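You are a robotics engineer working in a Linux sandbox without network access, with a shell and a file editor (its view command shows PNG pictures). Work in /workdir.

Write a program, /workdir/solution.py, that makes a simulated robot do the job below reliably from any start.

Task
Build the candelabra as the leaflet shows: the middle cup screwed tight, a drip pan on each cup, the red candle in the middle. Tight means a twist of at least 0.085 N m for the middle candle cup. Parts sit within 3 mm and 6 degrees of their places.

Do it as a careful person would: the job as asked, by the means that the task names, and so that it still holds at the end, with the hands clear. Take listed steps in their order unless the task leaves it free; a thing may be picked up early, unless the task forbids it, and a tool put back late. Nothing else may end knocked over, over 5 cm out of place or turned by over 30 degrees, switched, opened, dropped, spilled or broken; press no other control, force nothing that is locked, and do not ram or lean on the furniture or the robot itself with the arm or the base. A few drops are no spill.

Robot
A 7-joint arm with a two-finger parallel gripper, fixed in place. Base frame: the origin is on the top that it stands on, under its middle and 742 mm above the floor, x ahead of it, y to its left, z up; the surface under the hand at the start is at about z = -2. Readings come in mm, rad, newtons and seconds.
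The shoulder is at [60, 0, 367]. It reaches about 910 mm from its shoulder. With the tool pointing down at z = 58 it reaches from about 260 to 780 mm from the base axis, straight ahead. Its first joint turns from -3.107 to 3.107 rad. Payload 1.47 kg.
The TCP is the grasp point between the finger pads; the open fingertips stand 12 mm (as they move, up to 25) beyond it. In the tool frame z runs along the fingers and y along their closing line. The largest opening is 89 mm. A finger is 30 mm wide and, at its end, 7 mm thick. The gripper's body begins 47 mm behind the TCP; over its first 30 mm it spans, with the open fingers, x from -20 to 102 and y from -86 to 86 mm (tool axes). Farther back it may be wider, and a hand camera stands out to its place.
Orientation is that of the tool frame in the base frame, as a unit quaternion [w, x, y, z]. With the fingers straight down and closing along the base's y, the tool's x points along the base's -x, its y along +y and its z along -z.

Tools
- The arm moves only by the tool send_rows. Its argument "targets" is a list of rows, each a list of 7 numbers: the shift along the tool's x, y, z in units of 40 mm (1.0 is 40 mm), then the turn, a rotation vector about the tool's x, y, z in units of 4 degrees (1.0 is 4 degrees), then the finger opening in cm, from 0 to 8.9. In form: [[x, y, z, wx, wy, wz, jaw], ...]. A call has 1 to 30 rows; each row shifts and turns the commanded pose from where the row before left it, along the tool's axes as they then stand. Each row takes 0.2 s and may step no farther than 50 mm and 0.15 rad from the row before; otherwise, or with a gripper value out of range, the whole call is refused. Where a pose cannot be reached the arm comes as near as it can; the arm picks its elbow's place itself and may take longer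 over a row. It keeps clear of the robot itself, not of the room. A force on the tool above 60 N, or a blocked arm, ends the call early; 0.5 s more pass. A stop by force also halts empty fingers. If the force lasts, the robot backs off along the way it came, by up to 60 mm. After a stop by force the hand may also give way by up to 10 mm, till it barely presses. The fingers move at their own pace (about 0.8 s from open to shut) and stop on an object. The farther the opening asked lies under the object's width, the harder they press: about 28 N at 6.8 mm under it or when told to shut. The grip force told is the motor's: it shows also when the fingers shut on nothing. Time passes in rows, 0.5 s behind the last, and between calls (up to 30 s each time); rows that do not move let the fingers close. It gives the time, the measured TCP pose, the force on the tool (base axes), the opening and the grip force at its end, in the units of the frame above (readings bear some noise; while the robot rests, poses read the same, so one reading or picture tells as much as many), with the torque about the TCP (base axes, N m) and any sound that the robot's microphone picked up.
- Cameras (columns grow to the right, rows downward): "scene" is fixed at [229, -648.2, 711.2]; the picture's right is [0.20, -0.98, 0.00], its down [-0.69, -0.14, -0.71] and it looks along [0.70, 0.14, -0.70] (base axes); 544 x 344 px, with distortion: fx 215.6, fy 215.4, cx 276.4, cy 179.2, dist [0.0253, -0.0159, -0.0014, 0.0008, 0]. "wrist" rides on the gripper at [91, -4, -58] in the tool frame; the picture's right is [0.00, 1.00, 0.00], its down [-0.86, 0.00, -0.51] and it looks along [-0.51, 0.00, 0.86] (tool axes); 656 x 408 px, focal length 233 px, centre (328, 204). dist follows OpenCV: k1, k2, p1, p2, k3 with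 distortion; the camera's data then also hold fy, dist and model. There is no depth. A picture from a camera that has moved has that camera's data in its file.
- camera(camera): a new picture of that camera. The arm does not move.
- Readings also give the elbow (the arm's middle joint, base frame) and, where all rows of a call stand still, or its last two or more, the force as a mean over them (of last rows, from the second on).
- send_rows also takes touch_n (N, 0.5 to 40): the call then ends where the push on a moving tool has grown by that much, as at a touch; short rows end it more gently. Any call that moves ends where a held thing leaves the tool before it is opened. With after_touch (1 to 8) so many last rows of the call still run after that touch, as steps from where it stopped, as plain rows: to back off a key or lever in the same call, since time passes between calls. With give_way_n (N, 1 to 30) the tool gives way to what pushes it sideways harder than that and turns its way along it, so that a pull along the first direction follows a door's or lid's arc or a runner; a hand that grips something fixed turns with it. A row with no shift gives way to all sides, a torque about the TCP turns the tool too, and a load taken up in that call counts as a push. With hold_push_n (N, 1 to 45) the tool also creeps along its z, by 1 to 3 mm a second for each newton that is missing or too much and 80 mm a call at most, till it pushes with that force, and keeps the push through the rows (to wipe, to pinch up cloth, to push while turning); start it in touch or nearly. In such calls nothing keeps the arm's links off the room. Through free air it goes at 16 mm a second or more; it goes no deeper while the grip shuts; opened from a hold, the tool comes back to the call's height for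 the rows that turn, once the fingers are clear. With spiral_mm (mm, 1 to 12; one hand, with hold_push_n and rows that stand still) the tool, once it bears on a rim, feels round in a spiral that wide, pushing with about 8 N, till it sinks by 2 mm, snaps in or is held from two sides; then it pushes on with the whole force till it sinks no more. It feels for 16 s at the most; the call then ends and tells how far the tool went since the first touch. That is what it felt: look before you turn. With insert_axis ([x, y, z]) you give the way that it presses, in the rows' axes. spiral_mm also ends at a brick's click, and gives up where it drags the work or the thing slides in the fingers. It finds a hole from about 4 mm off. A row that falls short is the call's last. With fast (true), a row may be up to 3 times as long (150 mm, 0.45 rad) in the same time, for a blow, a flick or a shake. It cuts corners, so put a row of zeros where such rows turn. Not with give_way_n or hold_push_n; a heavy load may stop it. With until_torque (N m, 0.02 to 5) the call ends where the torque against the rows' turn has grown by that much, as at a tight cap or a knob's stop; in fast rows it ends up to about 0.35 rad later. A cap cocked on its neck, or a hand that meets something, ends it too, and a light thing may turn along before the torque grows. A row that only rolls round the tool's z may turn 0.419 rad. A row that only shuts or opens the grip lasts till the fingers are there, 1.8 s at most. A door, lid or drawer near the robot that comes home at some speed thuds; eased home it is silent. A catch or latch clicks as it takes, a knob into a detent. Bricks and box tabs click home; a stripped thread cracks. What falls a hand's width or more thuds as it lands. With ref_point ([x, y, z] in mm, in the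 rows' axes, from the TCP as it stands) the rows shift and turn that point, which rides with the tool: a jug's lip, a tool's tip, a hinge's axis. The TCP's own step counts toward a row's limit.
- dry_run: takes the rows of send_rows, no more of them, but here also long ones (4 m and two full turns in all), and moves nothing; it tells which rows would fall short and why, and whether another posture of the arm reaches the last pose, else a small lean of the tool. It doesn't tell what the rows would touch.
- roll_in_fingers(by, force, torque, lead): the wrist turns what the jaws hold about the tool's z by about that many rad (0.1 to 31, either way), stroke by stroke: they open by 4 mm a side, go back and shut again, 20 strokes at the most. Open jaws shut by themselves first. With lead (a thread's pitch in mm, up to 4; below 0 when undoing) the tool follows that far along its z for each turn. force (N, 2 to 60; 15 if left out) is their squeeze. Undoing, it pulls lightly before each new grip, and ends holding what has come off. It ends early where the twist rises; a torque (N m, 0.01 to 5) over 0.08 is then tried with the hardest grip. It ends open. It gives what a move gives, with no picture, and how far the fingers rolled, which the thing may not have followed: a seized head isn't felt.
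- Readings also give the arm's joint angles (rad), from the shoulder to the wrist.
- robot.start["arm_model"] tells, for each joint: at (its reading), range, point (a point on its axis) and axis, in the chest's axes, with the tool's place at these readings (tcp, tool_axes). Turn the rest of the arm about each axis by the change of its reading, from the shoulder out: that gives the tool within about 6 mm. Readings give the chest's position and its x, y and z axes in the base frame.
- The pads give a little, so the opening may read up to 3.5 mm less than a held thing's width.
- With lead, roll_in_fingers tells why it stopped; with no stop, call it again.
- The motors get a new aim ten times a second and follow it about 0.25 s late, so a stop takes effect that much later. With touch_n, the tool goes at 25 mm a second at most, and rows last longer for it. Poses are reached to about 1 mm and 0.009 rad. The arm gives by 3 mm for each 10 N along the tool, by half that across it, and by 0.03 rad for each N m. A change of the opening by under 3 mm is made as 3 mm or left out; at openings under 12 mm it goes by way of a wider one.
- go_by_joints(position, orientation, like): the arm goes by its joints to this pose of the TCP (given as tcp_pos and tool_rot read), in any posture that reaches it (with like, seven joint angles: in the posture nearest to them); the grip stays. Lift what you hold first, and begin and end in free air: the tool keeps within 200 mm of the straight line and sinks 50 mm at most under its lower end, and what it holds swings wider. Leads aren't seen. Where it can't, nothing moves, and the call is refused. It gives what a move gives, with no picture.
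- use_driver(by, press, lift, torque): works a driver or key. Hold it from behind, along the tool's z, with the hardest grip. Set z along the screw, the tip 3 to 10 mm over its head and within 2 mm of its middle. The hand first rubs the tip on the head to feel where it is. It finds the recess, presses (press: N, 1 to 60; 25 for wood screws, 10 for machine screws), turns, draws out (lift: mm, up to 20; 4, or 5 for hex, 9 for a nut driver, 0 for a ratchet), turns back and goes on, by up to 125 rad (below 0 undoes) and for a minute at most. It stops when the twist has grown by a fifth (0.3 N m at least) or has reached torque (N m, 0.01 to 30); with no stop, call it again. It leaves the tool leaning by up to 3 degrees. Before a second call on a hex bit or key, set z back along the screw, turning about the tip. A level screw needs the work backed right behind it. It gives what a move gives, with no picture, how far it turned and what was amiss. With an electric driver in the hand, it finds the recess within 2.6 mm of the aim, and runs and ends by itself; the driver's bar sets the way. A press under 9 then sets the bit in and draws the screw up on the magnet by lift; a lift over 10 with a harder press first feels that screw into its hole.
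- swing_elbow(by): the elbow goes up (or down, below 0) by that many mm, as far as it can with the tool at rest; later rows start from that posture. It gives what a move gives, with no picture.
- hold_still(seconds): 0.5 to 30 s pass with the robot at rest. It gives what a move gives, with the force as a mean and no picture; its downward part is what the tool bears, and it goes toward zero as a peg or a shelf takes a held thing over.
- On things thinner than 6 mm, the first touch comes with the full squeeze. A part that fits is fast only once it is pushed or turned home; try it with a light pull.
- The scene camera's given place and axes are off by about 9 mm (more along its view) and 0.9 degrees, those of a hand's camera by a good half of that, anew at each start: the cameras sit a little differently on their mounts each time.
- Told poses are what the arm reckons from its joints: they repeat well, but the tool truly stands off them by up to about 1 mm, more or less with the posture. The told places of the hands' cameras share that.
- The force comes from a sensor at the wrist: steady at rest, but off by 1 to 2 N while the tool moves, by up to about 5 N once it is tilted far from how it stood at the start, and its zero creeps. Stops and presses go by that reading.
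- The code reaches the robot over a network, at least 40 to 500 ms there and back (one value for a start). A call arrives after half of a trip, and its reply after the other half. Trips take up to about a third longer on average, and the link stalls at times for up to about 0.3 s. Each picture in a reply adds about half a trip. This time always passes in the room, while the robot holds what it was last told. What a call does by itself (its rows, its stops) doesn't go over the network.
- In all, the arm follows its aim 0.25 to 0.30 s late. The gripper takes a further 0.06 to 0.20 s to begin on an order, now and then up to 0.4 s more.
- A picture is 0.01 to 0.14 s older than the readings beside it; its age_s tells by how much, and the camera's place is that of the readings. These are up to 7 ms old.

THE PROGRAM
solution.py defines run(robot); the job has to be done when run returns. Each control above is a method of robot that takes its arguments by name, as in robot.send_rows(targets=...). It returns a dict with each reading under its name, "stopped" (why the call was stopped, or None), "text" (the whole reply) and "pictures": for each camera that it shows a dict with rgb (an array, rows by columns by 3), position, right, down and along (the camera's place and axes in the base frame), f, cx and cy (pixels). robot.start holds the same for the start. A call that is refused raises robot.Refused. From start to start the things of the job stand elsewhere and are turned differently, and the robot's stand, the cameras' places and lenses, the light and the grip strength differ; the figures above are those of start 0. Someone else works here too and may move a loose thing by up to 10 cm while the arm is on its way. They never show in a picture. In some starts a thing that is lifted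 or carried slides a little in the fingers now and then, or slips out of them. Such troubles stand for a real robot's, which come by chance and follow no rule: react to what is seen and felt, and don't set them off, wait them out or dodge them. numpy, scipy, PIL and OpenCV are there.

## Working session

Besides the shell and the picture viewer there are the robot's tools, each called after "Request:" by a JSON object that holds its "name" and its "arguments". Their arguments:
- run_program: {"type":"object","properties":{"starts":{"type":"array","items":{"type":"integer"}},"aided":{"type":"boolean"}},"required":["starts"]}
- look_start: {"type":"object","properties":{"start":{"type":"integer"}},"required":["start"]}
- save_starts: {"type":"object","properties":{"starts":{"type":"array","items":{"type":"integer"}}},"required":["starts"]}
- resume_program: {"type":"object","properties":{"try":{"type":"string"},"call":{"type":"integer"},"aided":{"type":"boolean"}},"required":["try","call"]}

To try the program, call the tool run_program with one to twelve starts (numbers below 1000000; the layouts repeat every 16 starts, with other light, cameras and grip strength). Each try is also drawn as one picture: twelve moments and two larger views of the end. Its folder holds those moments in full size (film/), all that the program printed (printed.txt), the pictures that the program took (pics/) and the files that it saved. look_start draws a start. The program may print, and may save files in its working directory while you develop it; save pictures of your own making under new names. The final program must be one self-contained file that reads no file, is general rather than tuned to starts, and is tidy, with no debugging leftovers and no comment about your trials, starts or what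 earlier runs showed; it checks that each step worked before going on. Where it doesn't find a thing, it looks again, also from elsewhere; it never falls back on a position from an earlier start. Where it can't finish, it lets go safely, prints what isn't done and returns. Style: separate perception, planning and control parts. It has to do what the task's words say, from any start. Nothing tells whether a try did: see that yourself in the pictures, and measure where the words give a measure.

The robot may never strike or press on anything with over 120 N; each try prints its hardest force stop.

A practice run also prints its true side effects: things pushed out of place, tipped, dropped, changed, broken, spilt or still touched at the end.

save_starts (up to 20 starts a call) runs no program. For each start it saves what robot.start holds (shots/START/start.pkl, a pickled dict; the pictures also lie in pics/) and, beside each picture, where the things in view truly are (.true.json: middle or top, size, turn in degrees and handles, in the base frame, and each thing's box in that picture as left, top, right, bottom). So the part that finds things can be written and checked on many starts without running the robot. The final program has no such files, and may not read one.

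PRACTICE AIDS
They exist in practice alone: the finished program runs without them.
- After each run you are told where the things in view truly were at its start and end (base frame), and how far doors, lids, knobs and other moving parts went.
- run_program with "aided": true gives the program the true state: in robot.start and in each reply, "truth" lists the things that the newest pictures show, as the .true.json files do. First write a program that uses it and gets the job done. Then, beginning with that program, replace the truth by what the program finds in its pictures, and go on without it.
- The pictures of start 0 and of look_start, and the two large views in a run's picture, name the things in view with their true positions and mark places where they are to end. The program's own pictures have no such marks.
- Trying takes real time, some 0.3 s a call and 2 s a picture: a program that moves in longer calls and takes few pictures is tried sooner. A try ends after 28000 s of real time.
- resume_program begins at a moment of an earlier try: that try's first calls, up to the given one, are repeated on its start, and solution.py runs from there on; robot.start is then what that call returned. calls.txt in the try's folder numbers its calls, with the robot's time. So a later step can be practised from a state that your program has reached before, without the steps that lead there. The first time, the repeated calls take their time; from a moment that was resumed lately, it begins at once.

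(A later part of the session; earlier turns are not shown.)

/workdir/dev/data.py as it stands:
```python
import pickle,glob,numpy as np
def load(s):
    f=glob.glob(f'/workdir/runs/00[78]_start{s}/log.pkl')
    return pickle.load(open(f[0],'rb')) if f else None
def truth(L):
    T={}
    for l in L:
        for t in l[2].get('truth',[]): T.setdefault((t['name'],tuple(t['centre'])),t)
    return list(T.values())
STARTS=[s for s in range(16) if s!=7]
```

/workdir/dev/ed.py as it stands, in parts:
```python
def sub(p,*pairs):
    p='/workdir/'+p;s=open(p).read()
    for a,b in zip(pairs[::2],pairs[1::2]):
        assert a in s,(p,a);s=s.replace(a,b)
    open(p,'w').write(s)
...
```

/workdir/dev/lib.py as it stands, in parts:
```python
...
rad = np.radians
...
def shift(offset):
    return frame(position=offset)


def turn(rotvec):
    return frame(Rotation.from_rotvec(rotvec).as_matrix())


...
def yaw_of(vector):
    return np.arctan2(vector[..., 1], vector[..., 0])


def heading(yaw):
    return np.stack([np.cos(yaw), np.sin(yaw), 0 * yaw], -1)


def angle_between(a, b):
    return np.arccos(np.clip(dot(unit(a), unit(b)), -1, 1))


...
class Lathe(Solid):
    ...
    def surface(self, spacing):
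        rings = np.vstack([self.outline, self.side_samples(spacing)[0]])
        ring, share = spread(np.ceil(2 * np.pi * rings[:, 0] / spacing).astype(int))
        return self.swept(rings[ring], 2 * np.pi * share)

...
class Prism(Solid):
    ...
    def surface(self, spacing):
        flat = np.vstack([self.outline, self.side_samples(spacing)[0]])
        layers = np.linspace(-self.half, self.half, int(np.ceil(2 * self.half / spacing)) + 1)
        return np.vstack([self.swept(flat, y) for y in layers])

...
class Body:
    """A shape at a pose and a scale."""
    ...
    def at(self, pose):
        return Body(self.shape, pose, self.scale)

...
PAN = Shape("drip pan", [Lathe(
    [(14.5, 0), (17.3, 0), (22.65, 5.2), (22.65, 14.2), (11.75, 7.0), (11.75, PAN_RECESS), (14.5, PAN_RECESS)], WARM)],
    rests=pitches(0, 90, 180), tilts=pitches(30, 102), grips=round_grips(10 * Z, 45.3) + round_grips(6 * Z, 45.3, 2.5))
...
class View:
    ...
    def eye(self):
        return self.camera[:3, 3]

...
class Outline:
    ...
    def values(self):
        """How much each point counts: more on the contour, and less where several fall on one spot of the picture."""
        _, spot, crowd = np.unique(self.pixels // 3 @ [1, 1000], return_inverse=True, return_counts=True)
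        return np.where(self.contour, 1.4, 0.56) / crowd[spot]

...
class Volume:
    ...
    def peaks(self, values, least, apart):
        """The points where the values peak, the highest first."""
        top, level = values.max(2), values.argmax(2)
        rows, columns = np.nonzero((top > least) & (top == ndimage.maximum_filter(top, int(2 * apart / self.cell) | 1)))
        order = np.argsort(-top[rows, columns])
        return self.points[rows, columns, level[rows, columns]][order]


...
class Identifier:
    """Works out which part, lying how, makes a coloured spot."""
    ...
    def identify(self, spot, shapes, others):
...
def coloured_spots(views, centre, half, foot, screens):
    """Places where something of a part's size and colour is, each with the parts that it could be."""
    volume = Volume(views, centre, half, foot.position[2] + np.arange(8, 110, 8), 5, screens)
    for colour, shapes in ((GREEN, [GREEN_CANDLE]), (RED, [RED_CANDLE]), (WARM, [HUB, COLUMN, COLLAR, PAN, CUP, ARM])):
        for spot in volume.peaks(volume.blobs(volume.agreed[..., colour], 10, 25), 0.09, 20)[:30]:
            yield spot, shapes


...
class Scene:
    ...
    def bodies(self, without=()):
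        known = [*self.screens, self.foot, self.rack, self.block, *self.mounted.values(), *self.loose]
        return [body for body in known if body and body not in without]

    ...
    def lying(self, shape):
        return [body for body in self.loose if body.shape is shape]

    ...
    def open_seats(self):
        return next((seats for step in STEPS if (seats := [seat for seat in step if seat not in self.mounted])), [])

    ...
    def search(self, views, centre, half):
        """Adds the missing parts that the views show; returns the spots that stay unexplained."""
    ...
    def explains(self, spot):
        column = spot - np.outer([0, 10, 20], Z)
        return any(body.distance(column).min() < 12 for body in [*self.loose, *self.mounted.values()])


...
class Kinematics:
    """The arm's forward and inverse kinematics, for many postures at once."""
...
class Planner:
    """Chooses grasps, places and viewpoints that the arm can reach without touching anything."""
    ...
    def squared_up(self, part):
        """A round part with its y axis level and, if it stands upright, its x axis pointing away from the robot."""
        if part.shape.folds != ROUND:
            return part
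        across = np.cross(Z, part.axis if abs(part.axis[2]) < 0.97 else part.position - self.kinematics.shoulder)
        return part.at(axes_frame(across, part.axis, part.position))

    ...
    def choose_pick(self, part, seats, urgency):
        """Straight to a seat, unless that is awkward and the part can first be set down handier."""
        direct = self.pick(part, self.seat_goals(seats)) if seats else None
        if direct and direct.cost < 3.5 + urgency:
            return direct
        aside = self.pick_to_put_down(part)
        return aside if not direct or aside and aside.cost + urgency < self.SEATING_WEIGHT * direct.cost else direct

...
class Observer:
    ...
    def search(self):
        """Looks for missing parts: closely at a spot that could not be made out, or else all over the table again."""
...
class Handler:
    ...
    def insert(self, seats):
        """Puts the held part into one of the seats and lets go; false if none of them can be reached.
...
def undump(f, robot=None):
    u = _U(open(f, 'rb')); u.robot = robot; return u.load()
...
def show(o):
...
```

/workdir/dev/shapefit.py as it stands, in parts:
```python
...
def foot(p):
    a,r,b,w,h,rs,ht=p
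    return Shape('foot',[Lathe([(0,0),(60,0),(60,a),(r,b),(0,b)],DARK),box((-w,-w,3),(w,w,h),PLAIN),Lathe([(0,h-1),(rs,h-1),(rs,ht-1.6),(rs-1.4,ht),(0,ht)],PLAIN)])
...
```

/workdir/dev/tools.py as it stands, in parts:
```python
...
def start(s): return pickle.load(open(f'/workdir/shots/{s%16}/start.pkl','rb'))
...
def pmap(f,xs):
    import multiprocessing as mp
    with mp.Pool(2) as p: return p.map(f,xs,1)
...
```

View /workdir/dev/a.png

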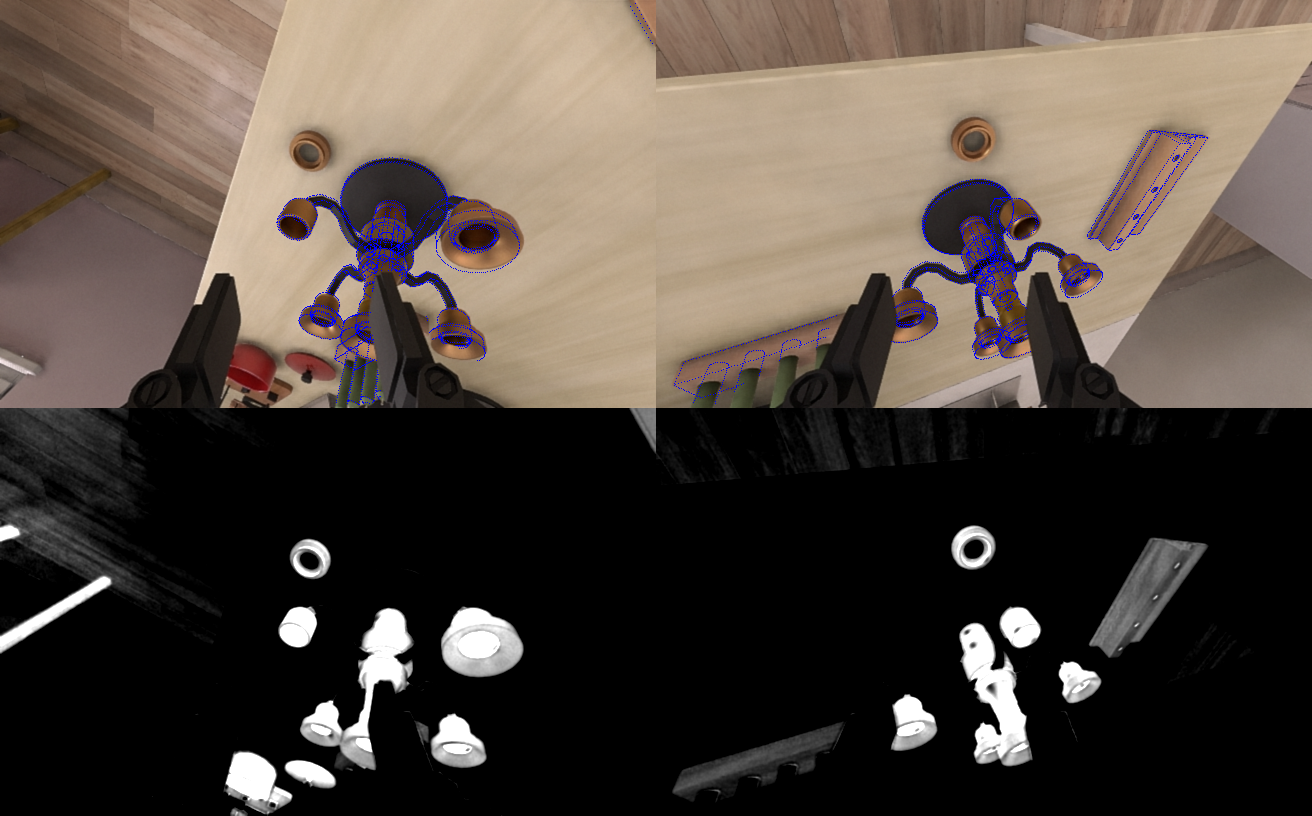

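```bash
cd /workdir && cat dev/ed.py && python3 - <<'E'
import sys;sys.path.insert(0,'dev')
from ed import *
sub('src/34_search.py','''        top, level = values.max(2), values.argmax(2)
        rows, columns = np.nonzero((top > least) & (top == ndimage.maximum_filter(top, int(2 * apart / self.cell) | 1)))
        order = np.argsort(-top[rows, columns])
        return self.points[rows, columns, level[rows, columns]][order]
''','''        across = int(2 * apart / self.cell) | 1
        found = (values > least) & (values == ndimage.maximum_filter(values, (across, across, 13)))
        return self.points[found][np.argsort(-values[found])]
''')
E
dev/build.sh dev/lib.py dev/debug.py; cat dev/tools.py | head -70; cat > dev/t40.py <<'E'
from tools import *
lib.log=lambda *a:0
S,V,place=undump('/tmp/s53.pkl')
I=Identifier(V,S.foot,S.screens)
for spot,shapes in coloured_spots(V,place,260,S.foot,S.screens):
    if PAN in shapes: print(spot,S.explains(spot),'' if S.explains(spot) else show(I.identify(spot,shapes,S.bodies(S.screens))))
E
cd dev && timeout 500 python3 t40.py
```

```text
def sub(p,*pairs):
    p='/workdir/'+p;s=open(p).read()
    for a,b in zip(pairs[::2],pairs[1::2]):
        assert a in s,(p,a);s=s.replace(a,b)
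    open(p,'w').write(s)
def between(p,a,b,new):
    p='/workdir/'+p;s=open(p).read();i=s.index(a);j=s.index(b,i+1) if b else len(s)
    open(p,'w').write(s[:i]+new+s[j:])
import sys,os,time;sys.path.insert(0,'/workdir/dev')
os.environ['OPENBLAS_NUM_THREADS']='1'
from data import *
from lib import *
import lib
np.set_printoptions(suppress=True,linewidth=170,precision=2)
def start(s): return pickle.load(open(f'/workdir/shots/{s%16}/start.pkl','rb'))
def rawviews(s,L=None):
    L=L or load(s);cal=Calibration(Kinematics(start(s)));V=[]
    for l in L:
        if 'wrist' not in l[2]['pictures']: continue
        v=View(l[2]['pictures']['wrist'],np.array(l[1]['joint angles']),l[1]['gripper_width']);v.tag=l[0];v.truth=l[2].get('truth')
        cal.told_mounts.append(inverse(told_tool(l[1]))@v.told);V.append(v)
    for v in V: cal.place(v)
    return V,cal
def views(s,L=None):
    V,cal=rawviews(s,L);c=pickle.load(open('/workdir/dev/cal.pkl','rb'))[s];cal.errors=c['errors']
    for v in V: cal.place(v);v.set_table_colour(c['colour'])
    return V
def overlay(v,b,size=440,others=(),half=None,gamma=.8,flip=False):
    bs=b if isinstance(b,list) else [b]
    O=[Outline(v,b,others) for b in bs];px=np.vstack([o.pixels for o in O])
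    if not len(px): return np.zeros((size,size,3),np.uint8)
    c=(px.min(0)+px.max(0))/2;h=half or np.ptp(px,axis=0).max()/2+5;k=size/2/h*(-1 if flip else 1)
    im=cv2.warpAffine((255*(v.rgb[:,:,::-1]/255.)**gamma).astype(np.uint8),np.c_[np.eye(2)*k,size/2-k*c],(size,size),flags=cv2.INTER_CUBIC)
    for o in O:
        for p,ct in zip(o.pixels,o.contour): cv2.circle(im,tuple((((p-c)*k+size/2)*16).astype(int)),16,(0,255,0) if ct else (255,255,0),-1,cv2.LINE_AA,4)
    return im
def whole(v,bs,k=1):
    im=cv2.resize(v.rgb[:,:,::-1],None,fx=k,fy=k,interpolation=cv2.INTER_CUBIC)
    for b in bs:
        if all(s.colour is None for s in b.shape.solids):
            sh=Shape('x',[s.placed(np.eye(4)) for s in b.shape.solids])
            for s in sh.solids: s.colour=PLAIN
            b=Body(sh,b.pose,b.scale)
        o=Outline(v,b,())
        for p in o.pixels: im[int((p[1]+.5)*k),int((p[0]+.5)*k)]=(255,0,0)
    return im
def sheet(ims,n,name='a'):
    ims=list(ims)
    while len(ims)%n: ims.append(ims[0]*0)
    cv2.imwrite(f'/workdir/dev/{name}.png',np.vstack([np.hstack(ims[i:i+n]) for i in range(0,len(ims),n)]))
def pmap(f,xs):
    import multiprocessing as mp
    with mp.Pool(2) as p: return p.map(f,xs,1)
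def topdown(S,extra=(),k=.55):
    im=np.full((int(1300*k),int(1100*k),3),255,np.uint8)
    def pts(P,c):
        for p in P: cv2.circle(im,(int((p[0]+100)*k),int((650-p[1])*k)),0,c,-1)
    for b in S.bodies(): pts(b.surface,{ARM:(0,0,0),PAN:(0,160,220),CUP:(255,0,255),GREEN_CANDLE:(0,160,0),RED_CANDLE:(0,0,255),FOOT:(255,0,0)}.get(b.shape,(130,130,130)))
    for c in S.clutter: pts(c.surface,(0,0,255))
    for e in extra: pts(e,(200,200,0))
    return im
[392.52 394.05  71.3 ] True 
[407.52 479.05  95.3 ] True 
[377.52 304.05  95.3 ] True 
[282.52 219.05  -0.7 ] False None
[477.52 379.05  95.3 ] True 
[407.52 294.05  -0.7 ] False None
[302.52 409.05  87.3 ] True 
[462.52 334.05  63.3 ] False None
[597.52 314.05   7.3 ] False None
[412.52 494.05  -0.7 ] False <drip pan [403.44 500.28  -2.15] s=0.959 tilt=179.0 yaw=-152.1 >
[602.52 409.05  63.3 ] False None
[192.52 344.05  47.3 ] False None
[147.52 299.05  15.3 ] False None
[222.52 739.05  47.3 ] False None
[457.52 394.05  -0.7 ] False None
[287.52 694.05  95.3 ] False None
[667.52 299.05  15.3 ] False None
```

```bash
cd /workdir && cat src/44_grasps.py
```

```text
FINGER_ROOM, SCANT_ROOM = 16.0, 7.0


class Grasps:
    """The ways in which the hand can take a part by one grip.

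    poses: the tool in the part's frame, as (kinds, copies by the part's symmetry, 4, 4).
    """

    DEPTH_COSTS = {4.5: 0.9, 7: 0.45, 11: 0.15, 16: 0.0}
    SIDE_COSTS = {0: 0.0, -6: 0.25, 6: 0.25, -10.5: 0.6, 10.5: 0.6}

    def __init__(self, part, grip):
        self.grip, self.width = grip, part.scale * grip.width
        self.openings = self.width, self.width + FINGER_ROOM
        tilt, depth, side = grid(rad(np.arange(-180, 180, 10)), list(self.DEPTH_COSTS), list(self.SIDE_COSTS)).T
        place = frame(grip.place[:3, :3], part.scale * grip.place[:3, 3])
        offsets = np.outer(side, X) + np.outer(depth - finger_reach(self.width), Z)
        poses = place @ turn(np.outer(tilt, Y)) @ DOWN @ shift(offsets)
        balls = hand_balls(self.width)
        gaps = part.at(np.eye(4)).distance(apply_each(poses, balls[:, :3])) - balls[:, 3]
        fits = (gaps.min(1) > -1.2) & (gaps[:, :len(PALM_BALLS)].min(1) > 8)
        self.poses = spins(part.shape.folds) @ poses[fits, None]
        self.costs = grip.cost + np.array([self.DEPTH_COSTS[d] + self.SIDE_COSTS[s] for d, s in zip(depth, side)])[fits]
        patches, radii = pad_contacts(part.at(np.eye(4)), poses[fits], self.width)
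        held = inverse(poses[fits])
        self.costs += 0.3 * ramp(radii, 12.5, 6.5)
        self.leverage = abs(np.cross(held[:, :3, 3] - patches, held[:, :3, 2])[:, 1]) / np.maximum(radii, 1)
        self.camera_x = self.poses[:, 0, 0] @ (*CAMERA_PLACE, 1)
        self.coaxial = (abs(self.poses[:, 0, :2, 2:]) < 1e-6).all((1, 2))

    def gripped_pose(self, part, skew):
        """The pose into which fingers that come so much askew turn the part on the table as they close."""
        return turned_about(part.pose, skew * Z, part.point(self.grip.place[:3, 3]))

    def costs_for(self, goals):
        """The cup has to be held along its axis to be screwed on.

        An arm has to be held firmly, or a push on its tenon swivels it, and so that the stem does not hide it.
        """
        shape = goals.seats[0].shape if goals.seats else None
        if shape is CUP:
            return np.where(self.coaxial, self.costs, np.inf)
        if shape is ARM:
            costs = self.costs + 4 * ramp(self.leverage, 2.5, 4.5) + 2 * ramp(self.camera_x, 15, 0)
            return np.where(self.camera_x > 0, costs, np.inf)
        return self.costs


class Manner:
    """How the fingers come to a part: with so much room, lengthwise or by the way by which they take it out."""

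    def __init__(self, way, room, lengthwise):
        self.way, self.room, self.lengthwise = way, room, lengthwise


class Pick:
    """How to take a part: its pose once gripped, the tool's pose in its frame, the manner, and where it can then go."""

    def __init__(self, pose, grasp, grip, manner, goals, cost):
        self.pose, self.grasp, self.grip, self.manner, self.goals, self.cost = pose, grasp, grip, manner, goals, cost


class Goals:
    """Poses at any of which a part may be put, coming down from so high above them."""

    def __init__(self, poses, height, costs=0.0, seats=None):
        self.poses, self.height, self.seats = np.asarray(poses), height, seats
        self.costs = np.broadcast_to(costs, len(poses))


class Planner:
    """Chooses grasps, places and viewpoints that the arm can reach without touching anything."""

    HOVER, SEATING_WEIGHT = 55.0, 3.0

    def __init__(self, kinematics, scene):
        self.kinematics, self.scene = kinematics, scene
        self.known_grasps, self.shunned = {}, []
        self.random = np.random.default_rng(0)

    def space(self, without=()):
        return Space(self.kinematics, self.scene.table, self.scene.obstacles(without), self.shunned)

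    def grasps(self, shape):
        if shape not in self.known_grasps:
            self.known_grasps[shape] = [Grasps(Body(shape, scale=self.scene.foot.scale), grip) for grip in shape.grips]
        return self.known_grasps[shape]

    def squared_up(self, part):
        """A round part with its y axis level and, if it stands upright, its x axis pointing away from the robot."""
        if part.shape.folds != ROUND:
            return part
        across = np.cross(Z, part.axis if abs(part.axis[2]) < 0.97 else part.position - self.kinematics.shoulder)
        return part.at(axes_frame(across, part.axis, part.position))

    def seat_goals(self, seats):
        height = self.scene.foot.scale * seats[0].gates[0] + self.HOVER
        return Goals([self.scene.seat_pose(seat) for seat in seats], height, seats=seats)

    def way_out(self, part, direction, space):
        """The shortest move in this direction that frees the part; None if it would hit a thing or graze the work."""
        lengths = np.arange(0, 181, 5)
        moves = np.outer(lengths, direction)
        gaps = space.tool_gaps(shift(moves), body_balls(part))
        from_work = part.distance(self.scene.work.surface - moves[:, None]).min(1)
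        passable = np.logical_and.accumulate((gaps > min(gaps[0], 1) - 2.5) & (from_work > min(from_work[0], 8) - 2))
        free = passable & (gaps > 10) & (lengths > self.HOVER)
        return moves[free.argmax()] if free.any() else None

    def brushes(self, part, tools, width, manner):
        """Whether the open fingers would brush the part on their way to or from these poses."""
        alone, way = Space(self.kinematics, -np.inf, [part]), open_way(tools, unit(manner.way), manner.lengthwise)
        lengths = [0] * (manner.room > FINGER_ROOM) + [8, 20, 35]
        gaps = [alone.tool_gaps(shift(length * way) @ tools, hand_balls(width + manner.room)) for length in lengths]
        return np.min(gaps, 0) < 0.2 * min(manner.room, FINGER_ROOM)

    def way_off(self, part, tool, width, height):
        """The move by which the opened fingers leave a part."""
        return open_way(tool, height * Z, self.brushes(part, tool[None], width, Manner(Z, FINGER_ROOM, False))[0])

    def taking_costs(self, part, tools, width, manner, space):
        costs = space.shaft_costs(tools, manner.way, (width, width + manner.room), manner.lengthwise)
        free = np.isfinite(costs)
        costs[free] += np.where(self.brushes(part, tools[free], width, manner), np.inf, 2 * (manner.room < FINGER_ROOM))
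        return costs

    def putting_costs(self, poses, goals, openings, space):
        """For each kind of grasp, the cost of the best among a few of its most promising goals."""
        tools = (goals.poses[:, None] @ poses[:, None]).reshape(len(poses), -1, 4, 4)
        extra = np.repeat(goals.costs, poses.shape[1])
        camera_outward = dot(heading(self.kinematics.azimuth(tools[..., :3, 3])), tools[..., :3, 0])
        promise = space.rough_costs(tools, openings[0]) + extra + (camera_outward < -0.6)
        chosen = np.argsort(promise + self.random.uniform(0, 1, promise.shape), axis=1)[:, :max(8, 160 // len(poses))]
        tools = tools[np.arange(len(poses))[:, None], chosen]
        return (space.shaft_costs(tools, goals.height * Z, openings) + extra[chosen]).min(1)

    def batches(self, part, goals, space, skew=0.0):
        """The kinds of grasp that may do, in batches, each with a lower bound on its cost; the most promising first."""
        batches = []
        for grasps in self.grasps(part.shape):
            taking = space.rough_costs(grasps.gripped_pose(part, skew) @ grasps.poses, grasps.width)
            bounds = grasps.costs_for(goals) + taking.min(1)
            kinds = np.flatnonzero(np.isfinite(bounds))
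            copies = grasps.poses[kinds, ::max(part.shape.folds // (8 if goals.seats else 2), 1)]
            putting = space.rough_costs(goals.poses[:, None, None] @ copies, grasps.width)
            bounds[kinds] += (putting.min(2) + goals.costs[:, None]).min(0)
            kinds = kinds[np.argsort(bounds[kinds])][:np.isfinite(bounds[kinds]).sum()]
            size = 240 // max(part.shape.folds, 8)
            batches += [(bounds[kinds[first]], grasps, kinds[first:first + size])
                        for first in range(0, len(kinds), size)]
        return sorted(batches, key=lambda batch: batch[0])

    def best_pick(self, part, goals, manner, batches, space, skew):
        """Goes through the batches until none that is left can do much better than the best so far."""
        best, patience = None, 8
        for bound, grasps, kinds in batches:
            patience -= best is not None
            if best and (best.cost < bound + 0.5 or not patience):
                break
            pose = grasps.gripped_pose(part, skew)
            taking = self.taking_costs(part, pose @ grasps.poses[kinds], grasps.width, manner, space)
            costs = grasps.costs_for(goals)[kinds] + taking.min(1)
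            free = costs < (best.cost if best else np.inf)
            if free.any():
                costs[free] += self.putting_costs(grasps.poses[kinds[free]], goals, grasps.openings, space)
            if costs.min() < (best.cost if best else np.inf):
                kind = costs.argmin()
                grasp = grasps.poses[kinds[kind], taking[kind].argmin()]
                best = Pick(pose, grasp, grasps.grip, manner, goals, costs[kind])
        return best

    def manners(self, part, space, skew):
        """The manners in which the part might be taken, the plainest first."""
        slants = unit(heading(self.kinematics.azimuth(part.middle) + rad([180, 120, 240, 60, 300])) + 0.8 * Z)
        rooms = (FINGER_ROOM + 24, FINGER_ROOM + 12) if skew else (FINGER_ROOM, SCANT_ROOM)
        for direction in [Z, *slants]:
            if (way := self.way_out(part, direction, space)) is not None:
                for room, lengthwise in itertools.product(rooms, (False, True)):
                    yield Manner(way, room, lengthwise)

    def pick(self, part, goals, skew=0.0):
        """A good way to take the part so that it can be put at one of the goals; None if there is none."""
        space = self.space([part])
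        batches = self.batches(part, goals, space, skew)[:60]
        manners = itertools.islice(self.manners(part, space, skew), 2 if goals.seats else 8)
        picks = (self.best_pick(part, goals, manner, batches, space, skew) for manner in manners)
        return next(filter(None, picks), None)

    def room_beside_arms(self, part):
        """How far the mounted arms will be from the part and from the hand, which leans back to reach a far one."""
        lean = 170 * ramp(self.kinematics.radius(part.middle), 720, 850) * heading(self.kinematics.azimuth(part.middle))
        return self.scene.distance_from_arms(np.linspace(part.middle, part.middle - lean, 8)).min()

    def under_arms(self, shape):
        """The loose parts that mounted parts of this shape would keep the hand from, but for the first to go in."""
        first, needed = min(self.scene.lying(shape), key=self.room_beside_arms), {ARM: 48, PAN: 36}.get(shape, 0)
        return [part for part in self.scene.loose
                if needed and part is not first and self.room_beside_arms(part) < needed]

    def free_spots(self, part):
        """A few open places on the table, and how poor each is."""
        scene, across = self.scene, np.arange(-450, 451, 15)
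        spots = scene.foot.position + grid(across, across, [0])
        spots = spots[np.all([scene.on_table(spots + 0.5 * part.radius * step) for step in (X, Y, -X, -Y)], 0)]
        room = np.min([body.distance(spots + height * Z) for body in scene.obstacles([part]) for height in (12, 70)], 0)
        from_arms = scene.distance_from_arms(spots)
        costs = (2 * ramp(room - 0.8 * part.radius, 70, 0) ** 2 + abs(self.kinematics.radius(spots) - 480) / 200
                 + ramp(from_arms, 110, 30) + 3 * (from_arms < 55) + norm(spots - part.middle, axis=1) / 1000)
        costs[room < 0.5 * part.radius + 10] = np.inf
        for _ in range(6):
            if np.isfinite(costs).any():
                spot = spots[costs.argmin()]
                yield spot, costs.min() / 2
                costs[norm(spots - spot, axis=1) < 60] = np.inf

    def onward_costs(self, part, poses):
        """What it would cost to take the part to its seat from each of these poses, which are all of one rest."""
        seats = self.scene.open_seats()
        best = self.random.uniform(9.5, 10.5, len(poses)) + 2.5 * angle_between(poses[0, :3, 2], Z)
        if not seats or seats[0].shape is not part.shape:
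            return 0 * best
        goals, space = self.seat_goals(seats), self.space([part])
        nearby = part.at(frame(poses[0, :3, :3], [450, 0, poses[0, 2, 3]]))
        for _, grasps, kinds in self.batches(nearby, goals, space)[:6]:
            tools = grasps.poses[kinds]
            seating = grasps.costs_for(goals)[kinds] + self.putting_costs(tools, goals, grasps.openings, space)
            promise = seating[:, None] + space.rough_costs(nearby.pose @ tools, grasps.width)
            for kind, fold in zip(*np.unravel_index(np.argsort(promise, axis=None)[:16:5], promise.shape)):
                if (better := promise[kind, fold] < best).any():
                    taking = space.shaft_costs(poses[better] @ tools[kind, fold], self.HOVER * Z, grasps.openings)
                    best[better] = np.minimum(best[better], seating[kind] + taking)
        return best

    def rest_goals(self, part, rest, rank):
        """The poses in which the part can be left on the table in this rest."""
        lifted = shift(-np.r_[part.at(rest).middle[:2], part.at(rest).surface[:, 2].min()]) @ rest
        turns = spins(1 if part.shape.folds == ROUND and abs(rest[2, 2]) > 0.99 else 12)
        entries = [(shift(spot) @ turn(self.kinematics.azimuth(spot) * Z) @ spin @ lifted, poorness)
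                   for spot, poorness in self.free_spots(part) for spin in turns]
        poses, costs = np.array([pose for pose, _ in entries]), np.array([poorness for _, poorness in entries])
        things = Space(self.kinematics, -np.inf, self.scene.obstacles([part]))
        free = things.tool_gaps(poses, body_balls(part.at(np.eye(4)))) > 12
        if not free.any():
            return None
        onward = self.SEATING_WEIGHT * self.onward_costs(part, poses[free])
        return Goals(poses[free], self.HOVER, 2 * rank + costs[free] + onward)

    def pick_to_put_down(self, part):
        """The best way to move the part to an open, handy place; an arm may be taken askew if need be."""
        places = [goals for rank, rest in enumerate(part.shape.stances) if (goals := self.rest_goals(part, rest, rank))]
        for skew in rad([0, 15, -15, 30, -30, 45, -45] if part.shape is ARM else [0]):
            if picks := [pick for goals in places if (pick := self.pick(part, goals, skew))]:
                return min(picks, key=lambda pick: pick.cost)
        return None

    def choose_pick(self, part, seats, urgency):
        """Straight to a seat, unless that is awkward and the part can first be set down handier."""
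        direct = self.pick(part, self.seat_goals(seats)) if seats else None
        if direct and direct.cost < 3.5 + urgency:
            return direct
        aside = self.pick_to_put_down(part)
        return aside if not direct or aside and aside.cost + urgency < self.SEATING_WEIGHT * direct.cost else direct

    def placing(self, hold, goals, joints):
        """The cost of the best goal for the held part, its index, and which of its symmetric turns to give the part."""
        held, width = hold.part, hold.width
        turns = spins(held.shape.folds)
        tools = (goals.poses[:, None] @ turns @ inverse(held.pose)).reshape(-1, 4, 4)
        costs = self.space().shaft_costs(tools, goals.height * Z, (width, width + FINGER_ROOM))
        costs += np.repeat(goals.costs, len(turns))
        costs += 0.05 * abs(self.kinematics.first_guess(tools)[:, 6] - joints[6])
        goal, spin = divmod(costs.argmin(), len(turns))
        return costs.min(), goal, turns[spin]

    def resting_place(self, hold, tool, joints):
        """A pose on the table for the held part: in one of its rests if possible, else as the hand holds it."""
        as_held = [frame((pose @ hold.part.pose)[:3, :3]) for pose in (DOWN, tool)]
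        stances, least, best = hold.part.shape.stances, np.inf, None
        for rank, rest in enumerate([*stances, *as_held]):
            if (best is None or rank < len(stances)) and (goals := self.rest_goals(hold.body(tool), rest, rank)):
                cost, goal, spin = self.placing(hold, goals, joints)
                if cost < least:
                    least, best = cost, goals.poses[goal] @ spin
        return best

    def viewpoints(self, point, mount, balls, joints, eyes, nearest):
        """Postures from which the camera sees the point from another side than from these eyes, the best first."""
        side, lean, roll, distance = grid(rad([0, 90, 180, 270]), rad([0, 20, 45]), rad(np.arange(0, 360, 30)),
                                          nearest * np.array([1, 1.3, 1.7])).T
        distinct = (side == 0) | (lean == rad(20))
        tools = leaning(self.kinematics.azimuth(point) + side, lean, roll)[distinct]
        along = (tools @ mount)[:, :3, 2]
        places = point - distance[distinct, None] * along
        tools[:, :3, 3] = places - (tools @ mount)[:, :3, 3]
        costs = (2 * distance / nearest + 0.3 * lean)[distinct] + ramp(-along[:, 2], 0.88, 1)
        for eye in eyes:
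            costs += 3 * ramp(angle_between(places - point, eye - point), rad(48), 0)
        for body in self.scene.near(point):
            if body.distance(point[None])[0] > 12:
                costs += 2 * body.crossed(places, along, 0, norm(places - point, axis=1), -6)
        space = self.space()
        free = space.tool_gaps(tools, balls) >= Space.AMPLE
        postures, reached = self.kinematics.solve(tools[free])
        reached &= space.arm_gaps(postures) >= Space.AMPLE
        postures, costs = postures[reached], (costs + space.misgivings(tools))[free][reached]
        costs += 0.5 * self.kinematics.strain(postures) + 0.1 * abs(postures - joints).sum(1)
        return postures[np.argsort(costs)]
```

```bash
cd /workdir; cat src/42_space.py; sed -n 1,129p src/22_parts.py
```

```text
def packed(low, high, radius, spacing):
    """Balls (x, y, z, radius) that fill a box."""
    inner = np.add(low, radius), np.subtract(high, radius)
    centres = grid(*[np.linspace(a, b, int(np.ceil((b - a) / spacing)) + 1) for a, b in zip(*inner)])
    return np.c_[centres, np.full(len(centres), radius)]


FINGER_BALLS = np.vstack([
    packed((-15.5, 0, -1), (15.5, 7.3, 0), 0.5, 10),
    packed((-15.5, 0, -41), (15.5, 7.5, -1), 3.75, 7),
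    packed((-8, 6, -41), (8, 14, -11), 4, 8),
    *[packed((-15, 0, z - 9), (15, y, z + 9), 9, 12) for y, z in ((22, -47), (36, -58), (49, -69))]])
CAMERA_PLACE = np.array([90, -4, -58])
PALM_BALLS = np.vstack([
    packed((-27, -52, -85), (27, 52, -46), 12, 15),
    packed((-40, -54, -160), (40, 54, -80), 28, 26),
    packed((-62, -20, -123), (-22, 20, -83), 20, 20),
    packed(CAMERA_PLACE - (26, 24, 48), CAMERA_PLACE + (26, 24, 10), 14, 15),
    [(x, 0, z, 20) for x, z in ((45, -115), (62, -103))],
    [(0, 0, z, 50) for z in (-180, -210, -240, -270)]])


@cache
def hand_balls(opening):
    finger = FINGER_BALLS + [0, opening / 2, finger_reach(opening), 0]
    return np.vstack([PALM_BALLS, finger, finger * [1, -1, 1, 1]])


@cache
def outermost_balls(opening):
    """Those of the hand's balls that can be the first to meet a plane."""
    balls = hand_balls(opening)
    directions = unit(grid(np.linspace(-3, 3, 25), np.linspace(-1, 1, 9), [1]))
    return balls[np.unique((directions @ balls[:, :3].T + balls[:, 3]).argmax(1))]


def body_balls(body):
    return np.pad(body.surface[::2], ((0, 0), (0, 1)))


def lean_costs(tools):
    """Prefers a tool that points straight down; rules out one that lies flat or closes up and down."""
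    lean = np.arccos(np.clip(-tools[..., 2, 2], -1, 1))
    cant, camera_down = abs(tools[..., 2, 1]), np.maximum(-tools[..., 2, 0], 0)
    return np.where((lean < rad(85)) & (cant < 0.8), lean ** 2 + lean ** 8 / 8 + 0.3 * camera_down + 2 * cant, np.inf)


def open_way(tools, way, lengthwise=False):
    """A way by which open fingers come off a part without brushing it: the nearest to this one, or along themselves."""
    closing = tools[..., :3, 1]
    return norm(way) * unit(-tools[..., :3, 2] if lengthwise else way - dot(way, closing)[..., None] * closing)


class Space:
    """Measures how much room is left between the robot and the things round it."""

    AMPLE, LEAST = 25.0, 3.0

    def __init__(self, kinematics, table, obstacles, shunned=()):
        self.kinematics, self.table, self.obstacles, self.shunned = kinematics, table, obstacles, shunned

    def gaps(self, centres, radii):
        """For each set of balls, its distance from the nearest obstacle. The table, being well known, counts double."""
        gaps = np.minimum(2 * (centres[..., 2] - radii - self.table), self.AMPLE)
        middles = centres.mean(1)
        extents = (norm(centres[0] - middles[0], axis=1) + radii).max() + self.AMPLE
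        for body in self.obstacles:
            sets = np.flatnonzero(norm(middles - body.middle, axis=1) < extents + body.radius)
            offsets = centres[sets] - body.middle
            squares = np.einsum("npi,npi->np", offsets, offsets)
            near, ball = np.nonzero(squares < (body.radius + radii + self.AMPLE) ** 2)
            if len(near):
                index = sets[near], ball
                gaps[index] = np.minimum(gaps[index], body.distance(centres[index]) - radii[ball])
        return gaps.min(1)

    def tool_gaps(self, tools, balls):
        return self.gaps(apply_each(tools, balls[:, :3]), balls[:, 3]) if len(tools) else np.zeros(0)

    def arm_gaps(self, joints):
        return self.gaps(*self.kinematics.balls(joints)) if len(joints) else np.zeros(0)

    @classmethod
    def crowding(cls, gaps):
        return np.where(gaps < cls.LEAST, np.inf, 1.5 * ramp(gaps, 14, cls.LEAST) ** 2)

    def misgivings(self, tools):
        """A cost for poses like those at which something has gone wrong."""
        scales = np.array([0.9, 0.9, 0.9, 50])
        return sum(2.5 * np.exp(-(((tools - pose) / scales) ** 2).sum((-1, -2))) for pose in self.shunned)

    def rough_costs(self, tools, opening):
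        """A quick lower bound on the shaft costs, by the lean, the table and the arm's length alone."""
        costs = np.where(self.kinematics.within_reach(tools), lean_costs(tools), np.inf)
        free, balls = np.isfinite(costs), outermost_balls(opening)
        heights = tools[free][:, 2] @ np.c_[balls[:, :3], np.ones(len(balls))].T - balls[:, 3]
        costs[free] += self.crowding(2 * (heights.min(1) - self.table))
        return costs

    def shaft_costs(self, tools, way, openings, lengthwise=False):
        """How hard it is to work at these poses, and to come and go by this straight way."""
        gaps = np.where(np.isfinite(self.rough_costs(tools, openings[0])), self.AMPLE, 0)
        for share, is_open in ((0, True), (0, False), (0.3, True), (0.5, False), (1, True), (1, False)):
            free = gaps >= self.LEAST
            moved = shift(share * (open_way(tools[free], way, lengthwise) if is_open else way)) @ tools[free]
            gaps[free] = np.minimum(gaps[free], self.tool_gaps(moved, hand_balls(openings[is_open])))
        costs = self.crowding(gaps) + lean_costs(tools) + self.misgivings(tools)
        free = np.isfinite(costs)
        if free.any():
            near, reached = self.kinematics.solve(tools[free])
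            worst = self.posture_costs(near, reached)
            for offset in [way] + [open_way(tools[free], way, True)] * lengthwise:
                far, reached = self.kinematics.solve(shift(offset) @ tools[free], near, 8)
                worst = np.maximum(worst, self.posture_costs(far, reached & (abs(far - near).max(1) < 0.9)))
            costs[free] += worst
        return costs

    def posture_costs(self, joints, usable):
        return np.where(usable, self.kinematics.strain(joints) + self.crowding(self.arm_gaps(joints) - 6), np.inf)

    def sweep(self, start, goal, balls):
        """The room round the hand and the room round the arm along a straight way through joint space."""
        joints = self.kinematics.between(start, goal)
        return np.array([self.tool_gaps(self.kinematics.forward(joints), balls), self.arm_gaps(joints)])

    def climb(self, joints, balls, level):
        """A posture with the hand above this level, on the way to which it comes near nothing new; else None."""
        tool = self.kinematics.forward(joints[None])[0]
        lift = level - (apply(tool, balls[:, :3])[:, 2] - balls[:, 3]).min()
        if lift < 2:
            return joints
        slants = np.vstack([ORIGIN, -tool[:3, 2] * [1, 1, 0], 0.6 * heading(np.arange(6) * np.pi / 3)])
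        postures = self.kinematics.solve(shift(lift * (Z + slants)) @ tool, joints, 10)[0]
        roll = wrap(postures[:, 6] - joints[6]) + joints[6]
        postures[:, 6] = roll.clip(self.kinematics.low[6], self.kinematics.high[6])
        for posture in postures:
            gaps = self.sweep(joints, posture, balls)
            if (gaps.min(1) >= np.minimum(gaps[:, 0] - 1.5, 8)).all():
                return posture
        return None

    def route(self, start, goal, balls, floor):
        """Two postures, over the start and over the goal, between which the hand can cruise above this floor."""
        if self.sweep(goal, goal, balls).min() < 1:
            return None
        airspace = Space(self.kinematics, floor, self.obstacles)
        for level in floor + np.array([15, 40, 70, 110, 160, 220]):
            up, down = (self.climb(end, balls, level) for end in (start, goal))
            if up is not None and down is not None:
                gaps = airspace.sweep(up, down, balls)
                if (gaps.min(1) >= np.clip(gaps[:, [0, -1]].min(1) - 3, self.LEAST, 20)).all():
                    return up, down
        return None
DARK, WARM, GREEN, RED, PLAIN = range(5)


def square(half):
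    return [(-half, -half), (half, -half), (half, half), (-half, half)]


def pitches(*degrees):
    return [turn(rad(angle) * Y) for angle in degrees]


def spins(count):
    return turn(np.outer(np.arange(count) * 2 * np.pi / count, Z))


def round_grips(point, width, cost=0.0, folds=ROUND):
    """The grips round an upright cylinder that the part's symmetry does not repeat."""
    return [Grip(shift(point) @ spin, width, cost, "yz") for spin in spins(ROUND)[:ROUND // folds]]


def end_grips(height, radius):
    """The grips on both ends of a round part that lies on its side."""
    place = shift([radius, 0, height / 2]) @ axes_frame(Z, X)
    return [Grip(place @ spin, height, 1.0) for spin in spins(2)]


def bar_grips(x, z, slope, cost):
    """The grips on an arm's square bar where it has this slope: by its flat sides, or across them."""
    place = shift([x, 0, z]) @ turn(rad(90 - slope) * Y)
    return [*[Grip(place @ spin, BAR_WIDTH, cost) for spin in spins(4)[::2]],
            *[Grip(place @ spin, BAR_WIDTH - 0.6, cost + 1.5, "xy") for spin in spins(4)[1::2]]]


# The kit's measures are given for a foot 120 wide; the kit's scale is measured at run time.
FOOT_RIM, FOOT_TOP, STEM_TOP, STUD_TOP = 7.8, 15.0, 118.0, 133.3
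FOOT = Shape("foot", [
    Lathe([(0, 0), (59.6, 0), (59.6, FOOT_RIM - 1.2), (58.4, FOOT_RIM), (17, FOOT_TOP), (0, FOOT_TOP)], DARK),
    box((-3.9, -3.9, 3), (3.9, 3.9, STEM_TOP), PLAIN),
    Lathe([(0, STEM_TOP - 1), (3, STEM_TOP - 1), (3, STUD_TOP - 1.6), (1.6, STUD_TOP), (0, STUD_TOP)], PLAIN)],
    folds=4)

COLUMN = Shape("column", [Lathe(
    [(5.7, 1.5), (7.2, 0), (16.3, 0), (16.3, 4.9), (14.1, 7.9), (17.15, 15.7), (17.15, 25.9), (14.1, 33.7),
     (16.3, 36.7), (16.3, 41.6), (7.2, 41.6), (5.7, 40.1)], WARM)],
    rests=pitches(0, 90), grips=round_grips(22 * Z, 34.3) + end_grips(41.6, 8))

HUB_TOP, SOCKET_RADIUS, SOCKET_DEPTH = 27.75, 16.95, 26.5
SOCKETS = spins(4) @ shift([SOCKET_RADIUS, 0, HUB_TOP])
HUB = Shape("hub", [Lathe([(0, 0), (26, 0), (26, HUB_TOP), (0, HUB_TOP)], WARM)],
            [Mark(square(4.0), PLAIN, place) for place in (shift(HUB_TOP * Z), *SOCKETS)],
            rests=pitches(0, 90, 180), tilts=pitches(108), grips=round_grips(19 * Z, 52, folds=4), folds=4)

ARM_REACH, ARM_CUP_TOP, CUP_DEPTH, BAR_WIDTH = 73.0, 59.4, 18.8, 7.4
CUP_WALL = np.array([(13.9, -19.3), (13.9, -1.2), (13.38, 0), (11.6, 0), (10.55, -3.4),
                     (10.55, -CUP_DEPTH), (0, -CUP_DEPTH)])
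ARM = Shape("arm", [
    Lathe([(0, 36), (11.6, 36), *CUP_WALL + [0, ARM_CUP_TOP]], WARM, shift(ARM_REACH * X)),
    Prism([(18.2, 26.5), (26.3, 20.9), (35.1, 9.0), (50.1, 3.6), (65.0, 9.5), (74.6, 22.8), (76.4, 36.4),
           (69.7, 37.3), (68.1, 25.3), (60.7, 15.1), (50.0, 10.9), (39.3, 14.8), (31.0, 25.8), (20.2, 33.3),
           (-3.8, 33.3), (-3.8, 1), (-2.8, 0), (2.8, 0), (3.8, 1), (3.8, 26.5)], BAR_WIDTH, DARK)],
    rests=pitches(52, 20) + [turn(rad(-7.5) * Y) @ turn(side * np.pi / 2 * X) for side in (-1, 1)],
    grips=[*bar_grips(14, 29.9, 0, 0), *bar_grips(33, 17.6, -53, 0.2), *bar_grips(45, 9.1, -20, 0.4),
           *bar_grips(67, 18.2, 54, 1.5), *bar_grips(0, 17, 90, 1.5), *round_grips((ARM_REACH, 0, 50), 27.8, 1.2, 1)],
    folds=1)
BAR_OVER_HUB = 7.8

COLLAR = Shape("collar", [Lathe(
    [(5.65, 0), (21.2, 0), (21.2, 8.6), (17.35, 8.6), (13.6, 14.9), (13.05, 28.95), (5.65, 28.95)], WARM)],
    rests=pitches(0, 110, 180), tilts=pitches(35), grips=round_grips(8 * Z, 42.4) + round_grips(10.5 * Z, 42.4, 2.5))

THREAD_PITCH, TIGHT = 1.0, 0.085
CUP = Shape("middle cup", [Lathe(
    [(0, 11), (3.4, 11), (3.4, 0), (11.8, 0), (11.8, 12.3), *CUP_WALL + [0, 35.4]], WARM)],
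    rests=pitches(0, 86, 180), tilts=pitches(115), grips=round_grips(26 * Z, 27.8) + end_grips(35.4, 4))

PAN_RECESS = 4.4
PAN = Shape("drip pan", [Lathe(
    [(14.5, 0), (17.3, 0), (22.65, 5.2), (22.65, 14.2), (11.75, 7.0), (11.75, PAN_RECESS), (14.5, PAN_RECESS)], WARM)],
    rests=pitches(0, 90, 180), tilts=pitches(30, 102), grips=round_grips(10 * Z, 45.3) + round_grips(6 * Z, 45.3, 2.5))

GREEN_CANDLE, RED_CANDLE = CANDLES = [
    Shape(name, [Lathe([(0, 0), (10.1, 0), (10.1, 100.6), (5.8, 106.4), (0, 106.4)], colour)],
          rests=pitches(0, 90), grips=round_grips(80 * Z, 20.2) + round_grips(58 * Z, 20.2, 0.1))
    for name, colour in (("green candle", GREEN), ("red candle", RED))]

BLOCK_HOLES = np.outer(44.4 * np.arange(-2, 3), X) + 4.4 * Z
BLOCK = Shape("candle block", [box((-112, -24, 0), (112, 24, 27), PLAIN)], folds=2)
SLEEVE = Shape("block round a candle", [Lathe([(0, 0), (22, 0), (22, 27), (0, 27)])])

RACK_HOLES = np.array([(0, 50.1 * place, 36.6) for place in (-1.5, -0.5, 0.5, 1.5)])
RACK = Shape("rack", [Prism(
    [(-29, 0), (91, 0), (91, 7.4), (55.7, 7.4), (55.7, 13.1), (42.5, 13.1), (42.5, 7.4), (11.5, 7.4),
     (11.5, 36.6), (-11.5, 36.6), (-11.5, 7.4), (-29, 7.4)], 192.5, PLAIN)],
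    [Mark(4.8 * heading(np.arange(8) * np.pi / 4)[:, :2], PLAIN, shift(hole)) for hole in RACK_HOLES], folds=1)

LEAFLET_WIDTH, LEAFLET_TOP, LEAFLET_LEAN = 400.0, 262.0, 0.532
LEAFLET = Shape("leaflet", [Prism([(0, 0), (-139, LEAFLET_TOP), (-147, LEAFLET_TOP), (-190, 0)], LEAFLET_WIDTH)])

STAND = Body(Shape("robot's stand", [
    box((-140, -125, 0), (140, 217, 102)),
    box((-132, 148, 0), (-78, 202, 800)),
    Lathe([(0, 0), (70, 0), (70, 280), (100, 300), (100, 430), (0, 430)], None, shift(60 * X))]))

WIDE_OPEN = 88.8
FINGER = Shape("finger", [
    box((-15.45, 2.4, -41), (15.45, 7.3, -1.65), DARK),
    box((-14.65, 0.1, -40), (14.65, 2.9, -1.05), DARK),
    box((-7.8, 6, -41), (7.8, 14, -11), DARK),
    Prism([(4, -75), (50, -75), (16, -36), (-0.8, -36), (-0.8, -43)], 33, None, turn(np.pi / 2 * Z))])


def finger_reach(opening):
    """How far the fingertips stand beyond the TCP."""
    return np.sqrt(55.0 ** 2 - (opening / 2 - 9) ** 2) - 30.0


def pad_contacts(part, tools, width):
    """For each pose of the tool: the middle (tool frame) and radius of the patch in which the pads meet the part."""
    depths = finger_reach(width) - np.linspace(1.5, 36, 13)
    pads = grid(np.linspace(-14, 14, 11), [0.7 - width / 2, width / 2 - 0.7], depths)
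    touching = (part.distance(apply_each(tools, pads)) < 0) + 1e-6 * (norm(pads[:, ::2], axis=1) < 3)
    weights = touching / touching.sum(1, keepdims=True)
    middles = weights @ (pads * [1, 0, 1])
    return middles, np.sqrt(abs(weights @ dot(pads[:, ::2], pads[:, ::2]) - dot(middles, middles)))


def fingers_at(tool, opening):
    place = shift([0, opening / 2, finger_reach(opening)])
    return compound("fingers", [Body(FINGER, tool @ turn(side * Z) @ place) for side in (0, np.pi)], tool)
```

```bash
cd /workdir/dev && cat > t41.py <<'E'
from tools import *
lib.log=lambda *a:0
S,V,place=undump('/tmp/s53.pkl')
K=Kinematics(pickle.load(open('/workdir/shots/53/start.pkl','rb')))
P=Planner(K,S)
S.search(V,place,260)
pan=S.lying(PAN)[0];print(show(pan),S.foot.position,S.foot.scale)
def trial(p):
    S.loose=[b for b in S.loose if b.shape is not PAN]
    p=P.squared_up(p);S.loose.append(p)
    t=time.time();k=P.choose_pick(p,S.open_seats(),1)
    if not k: return 'none %.0fs'%(time.time()-t)
    T=k.pose@k.grasp
    return '%s cost %.1f lean %.0f way %s room %s lw %s %.0fs'%('seat' if k.goals.seats else 'aside',k.cost,np.degrees(angle_between(T[:3,2],-Z)),k.manner.way,k.manner.room,k.manner.lengthwise,time.time()-t)
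print(trial(pan))
az0=yaw_of(place-S.foot.position)
def job(a):
    r,d,up=a
    b=Body(PAN,np.eye(4) if up else turn(np.pi*X),S.foot.scale)
    b=b.at(shift(S.foot.position+r*heading(az0+rad(d))-b.surface[:,2].min()*Z)@b.pose)
    return a,trial(b)
for x in pmap(job,[(r,d,up) for r in (85,105,130) for d in (0,45,90,180) for up in (1,0)]): print(*x)
E
timeout 570 python3 t41.py
```

```text
<drip pan [403.44 500.28  -2.15] s=0.959 tilt=179.0 yaw=-152.1 > [392.42 394.14  -8.7 ] 0.9586780629952274
none 4s
(85, 0, 1) aside cost 11.3 lean 50 way [-46.6    4.9   37.48] room 16.0 lw False 5s
(85, 0, 0) none 5s
(85, 45, 1) seat cost 3.5 lean 20 way [ 0.  0. 60.] room 16.0 lw False 0s
(85, 45, 0) aside cost 64.3 lean 30 way [ 0.  0. 60.] room 16.0 lw False 4s
(85, 90, 1) aside cost 14.7 lean 70 way [-24.34 -40.03  37.48] room 16.0 lw False 5s
(85, 90, 0) none 5s
(85, 180, 1) aside cost 15.4 lean 70 way [-33.49 -32.76  37.48] room 16.0 lw False 5s
(85, 180, 0) none 5s
(105, 0, 1) seat cost 4.0 lean 30 way [-46.66   4.23  37.48] room 16.0 lw False 0s
(105, 0, 0) aside cost 64.9 lean 30 way [-46.66   4.23  37.48] room 16.0 lw False 5s
(105, 45, 1) seat cost 2.3 lean 0 way [ 0.  0. 60.] room 16.0 lw False 0s
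(105, 45, 0) aside cost 61.7 lean 0 way [ 0.  0. 60.] room 16.0 lw False 4s
(105, 90, 1) aside cost 10.3 lean 30 way [-22.74 -40.96  37.48] room 16.0 lw False 5s
(105, 90, 0) none 5s
(105, 180, 1) aside cost 10.7 lean 30 way [-34.37 -31.84  37.48] room 16.0 lw False 5s
(105, 180, 0) none 5s
(130, 0, 1) seat cost 2.5 lean 10 way [ 0.  0. 60.] room 16.0 lw False 0s
(130, 0, 0) aside cost 62.9 lean 10 way [ 0.  0. 60.] room 16.0 lw False 4s
(130, 45, 1) seat cost 1.7 lean 0 way [ 0.  0. 60.] room 16.0 lw False 0s
(130, 45, 0) aside cost 61.4 lean 0 way [ 0.  0. 60.] room 16.0 lw False 4s
(130, 90, 1) seat cost 3.6 lean 20 way [ 0.  0. 60.] room 16.0 lw False 0s
(130, 90, 0) aside cost 63.7 lean 20 way [ 0.  0. 60.] room 16.0 lw False 4s
(130, 180, 1) seat cost 4.0 lean 20 way [ 0.  0. 60.] room 16.0 lw False 0s
(130, 180, 0) aside cost 64.3 lean 20 way [ 0.  0. 60.] room 16.0 lw False 4s
```

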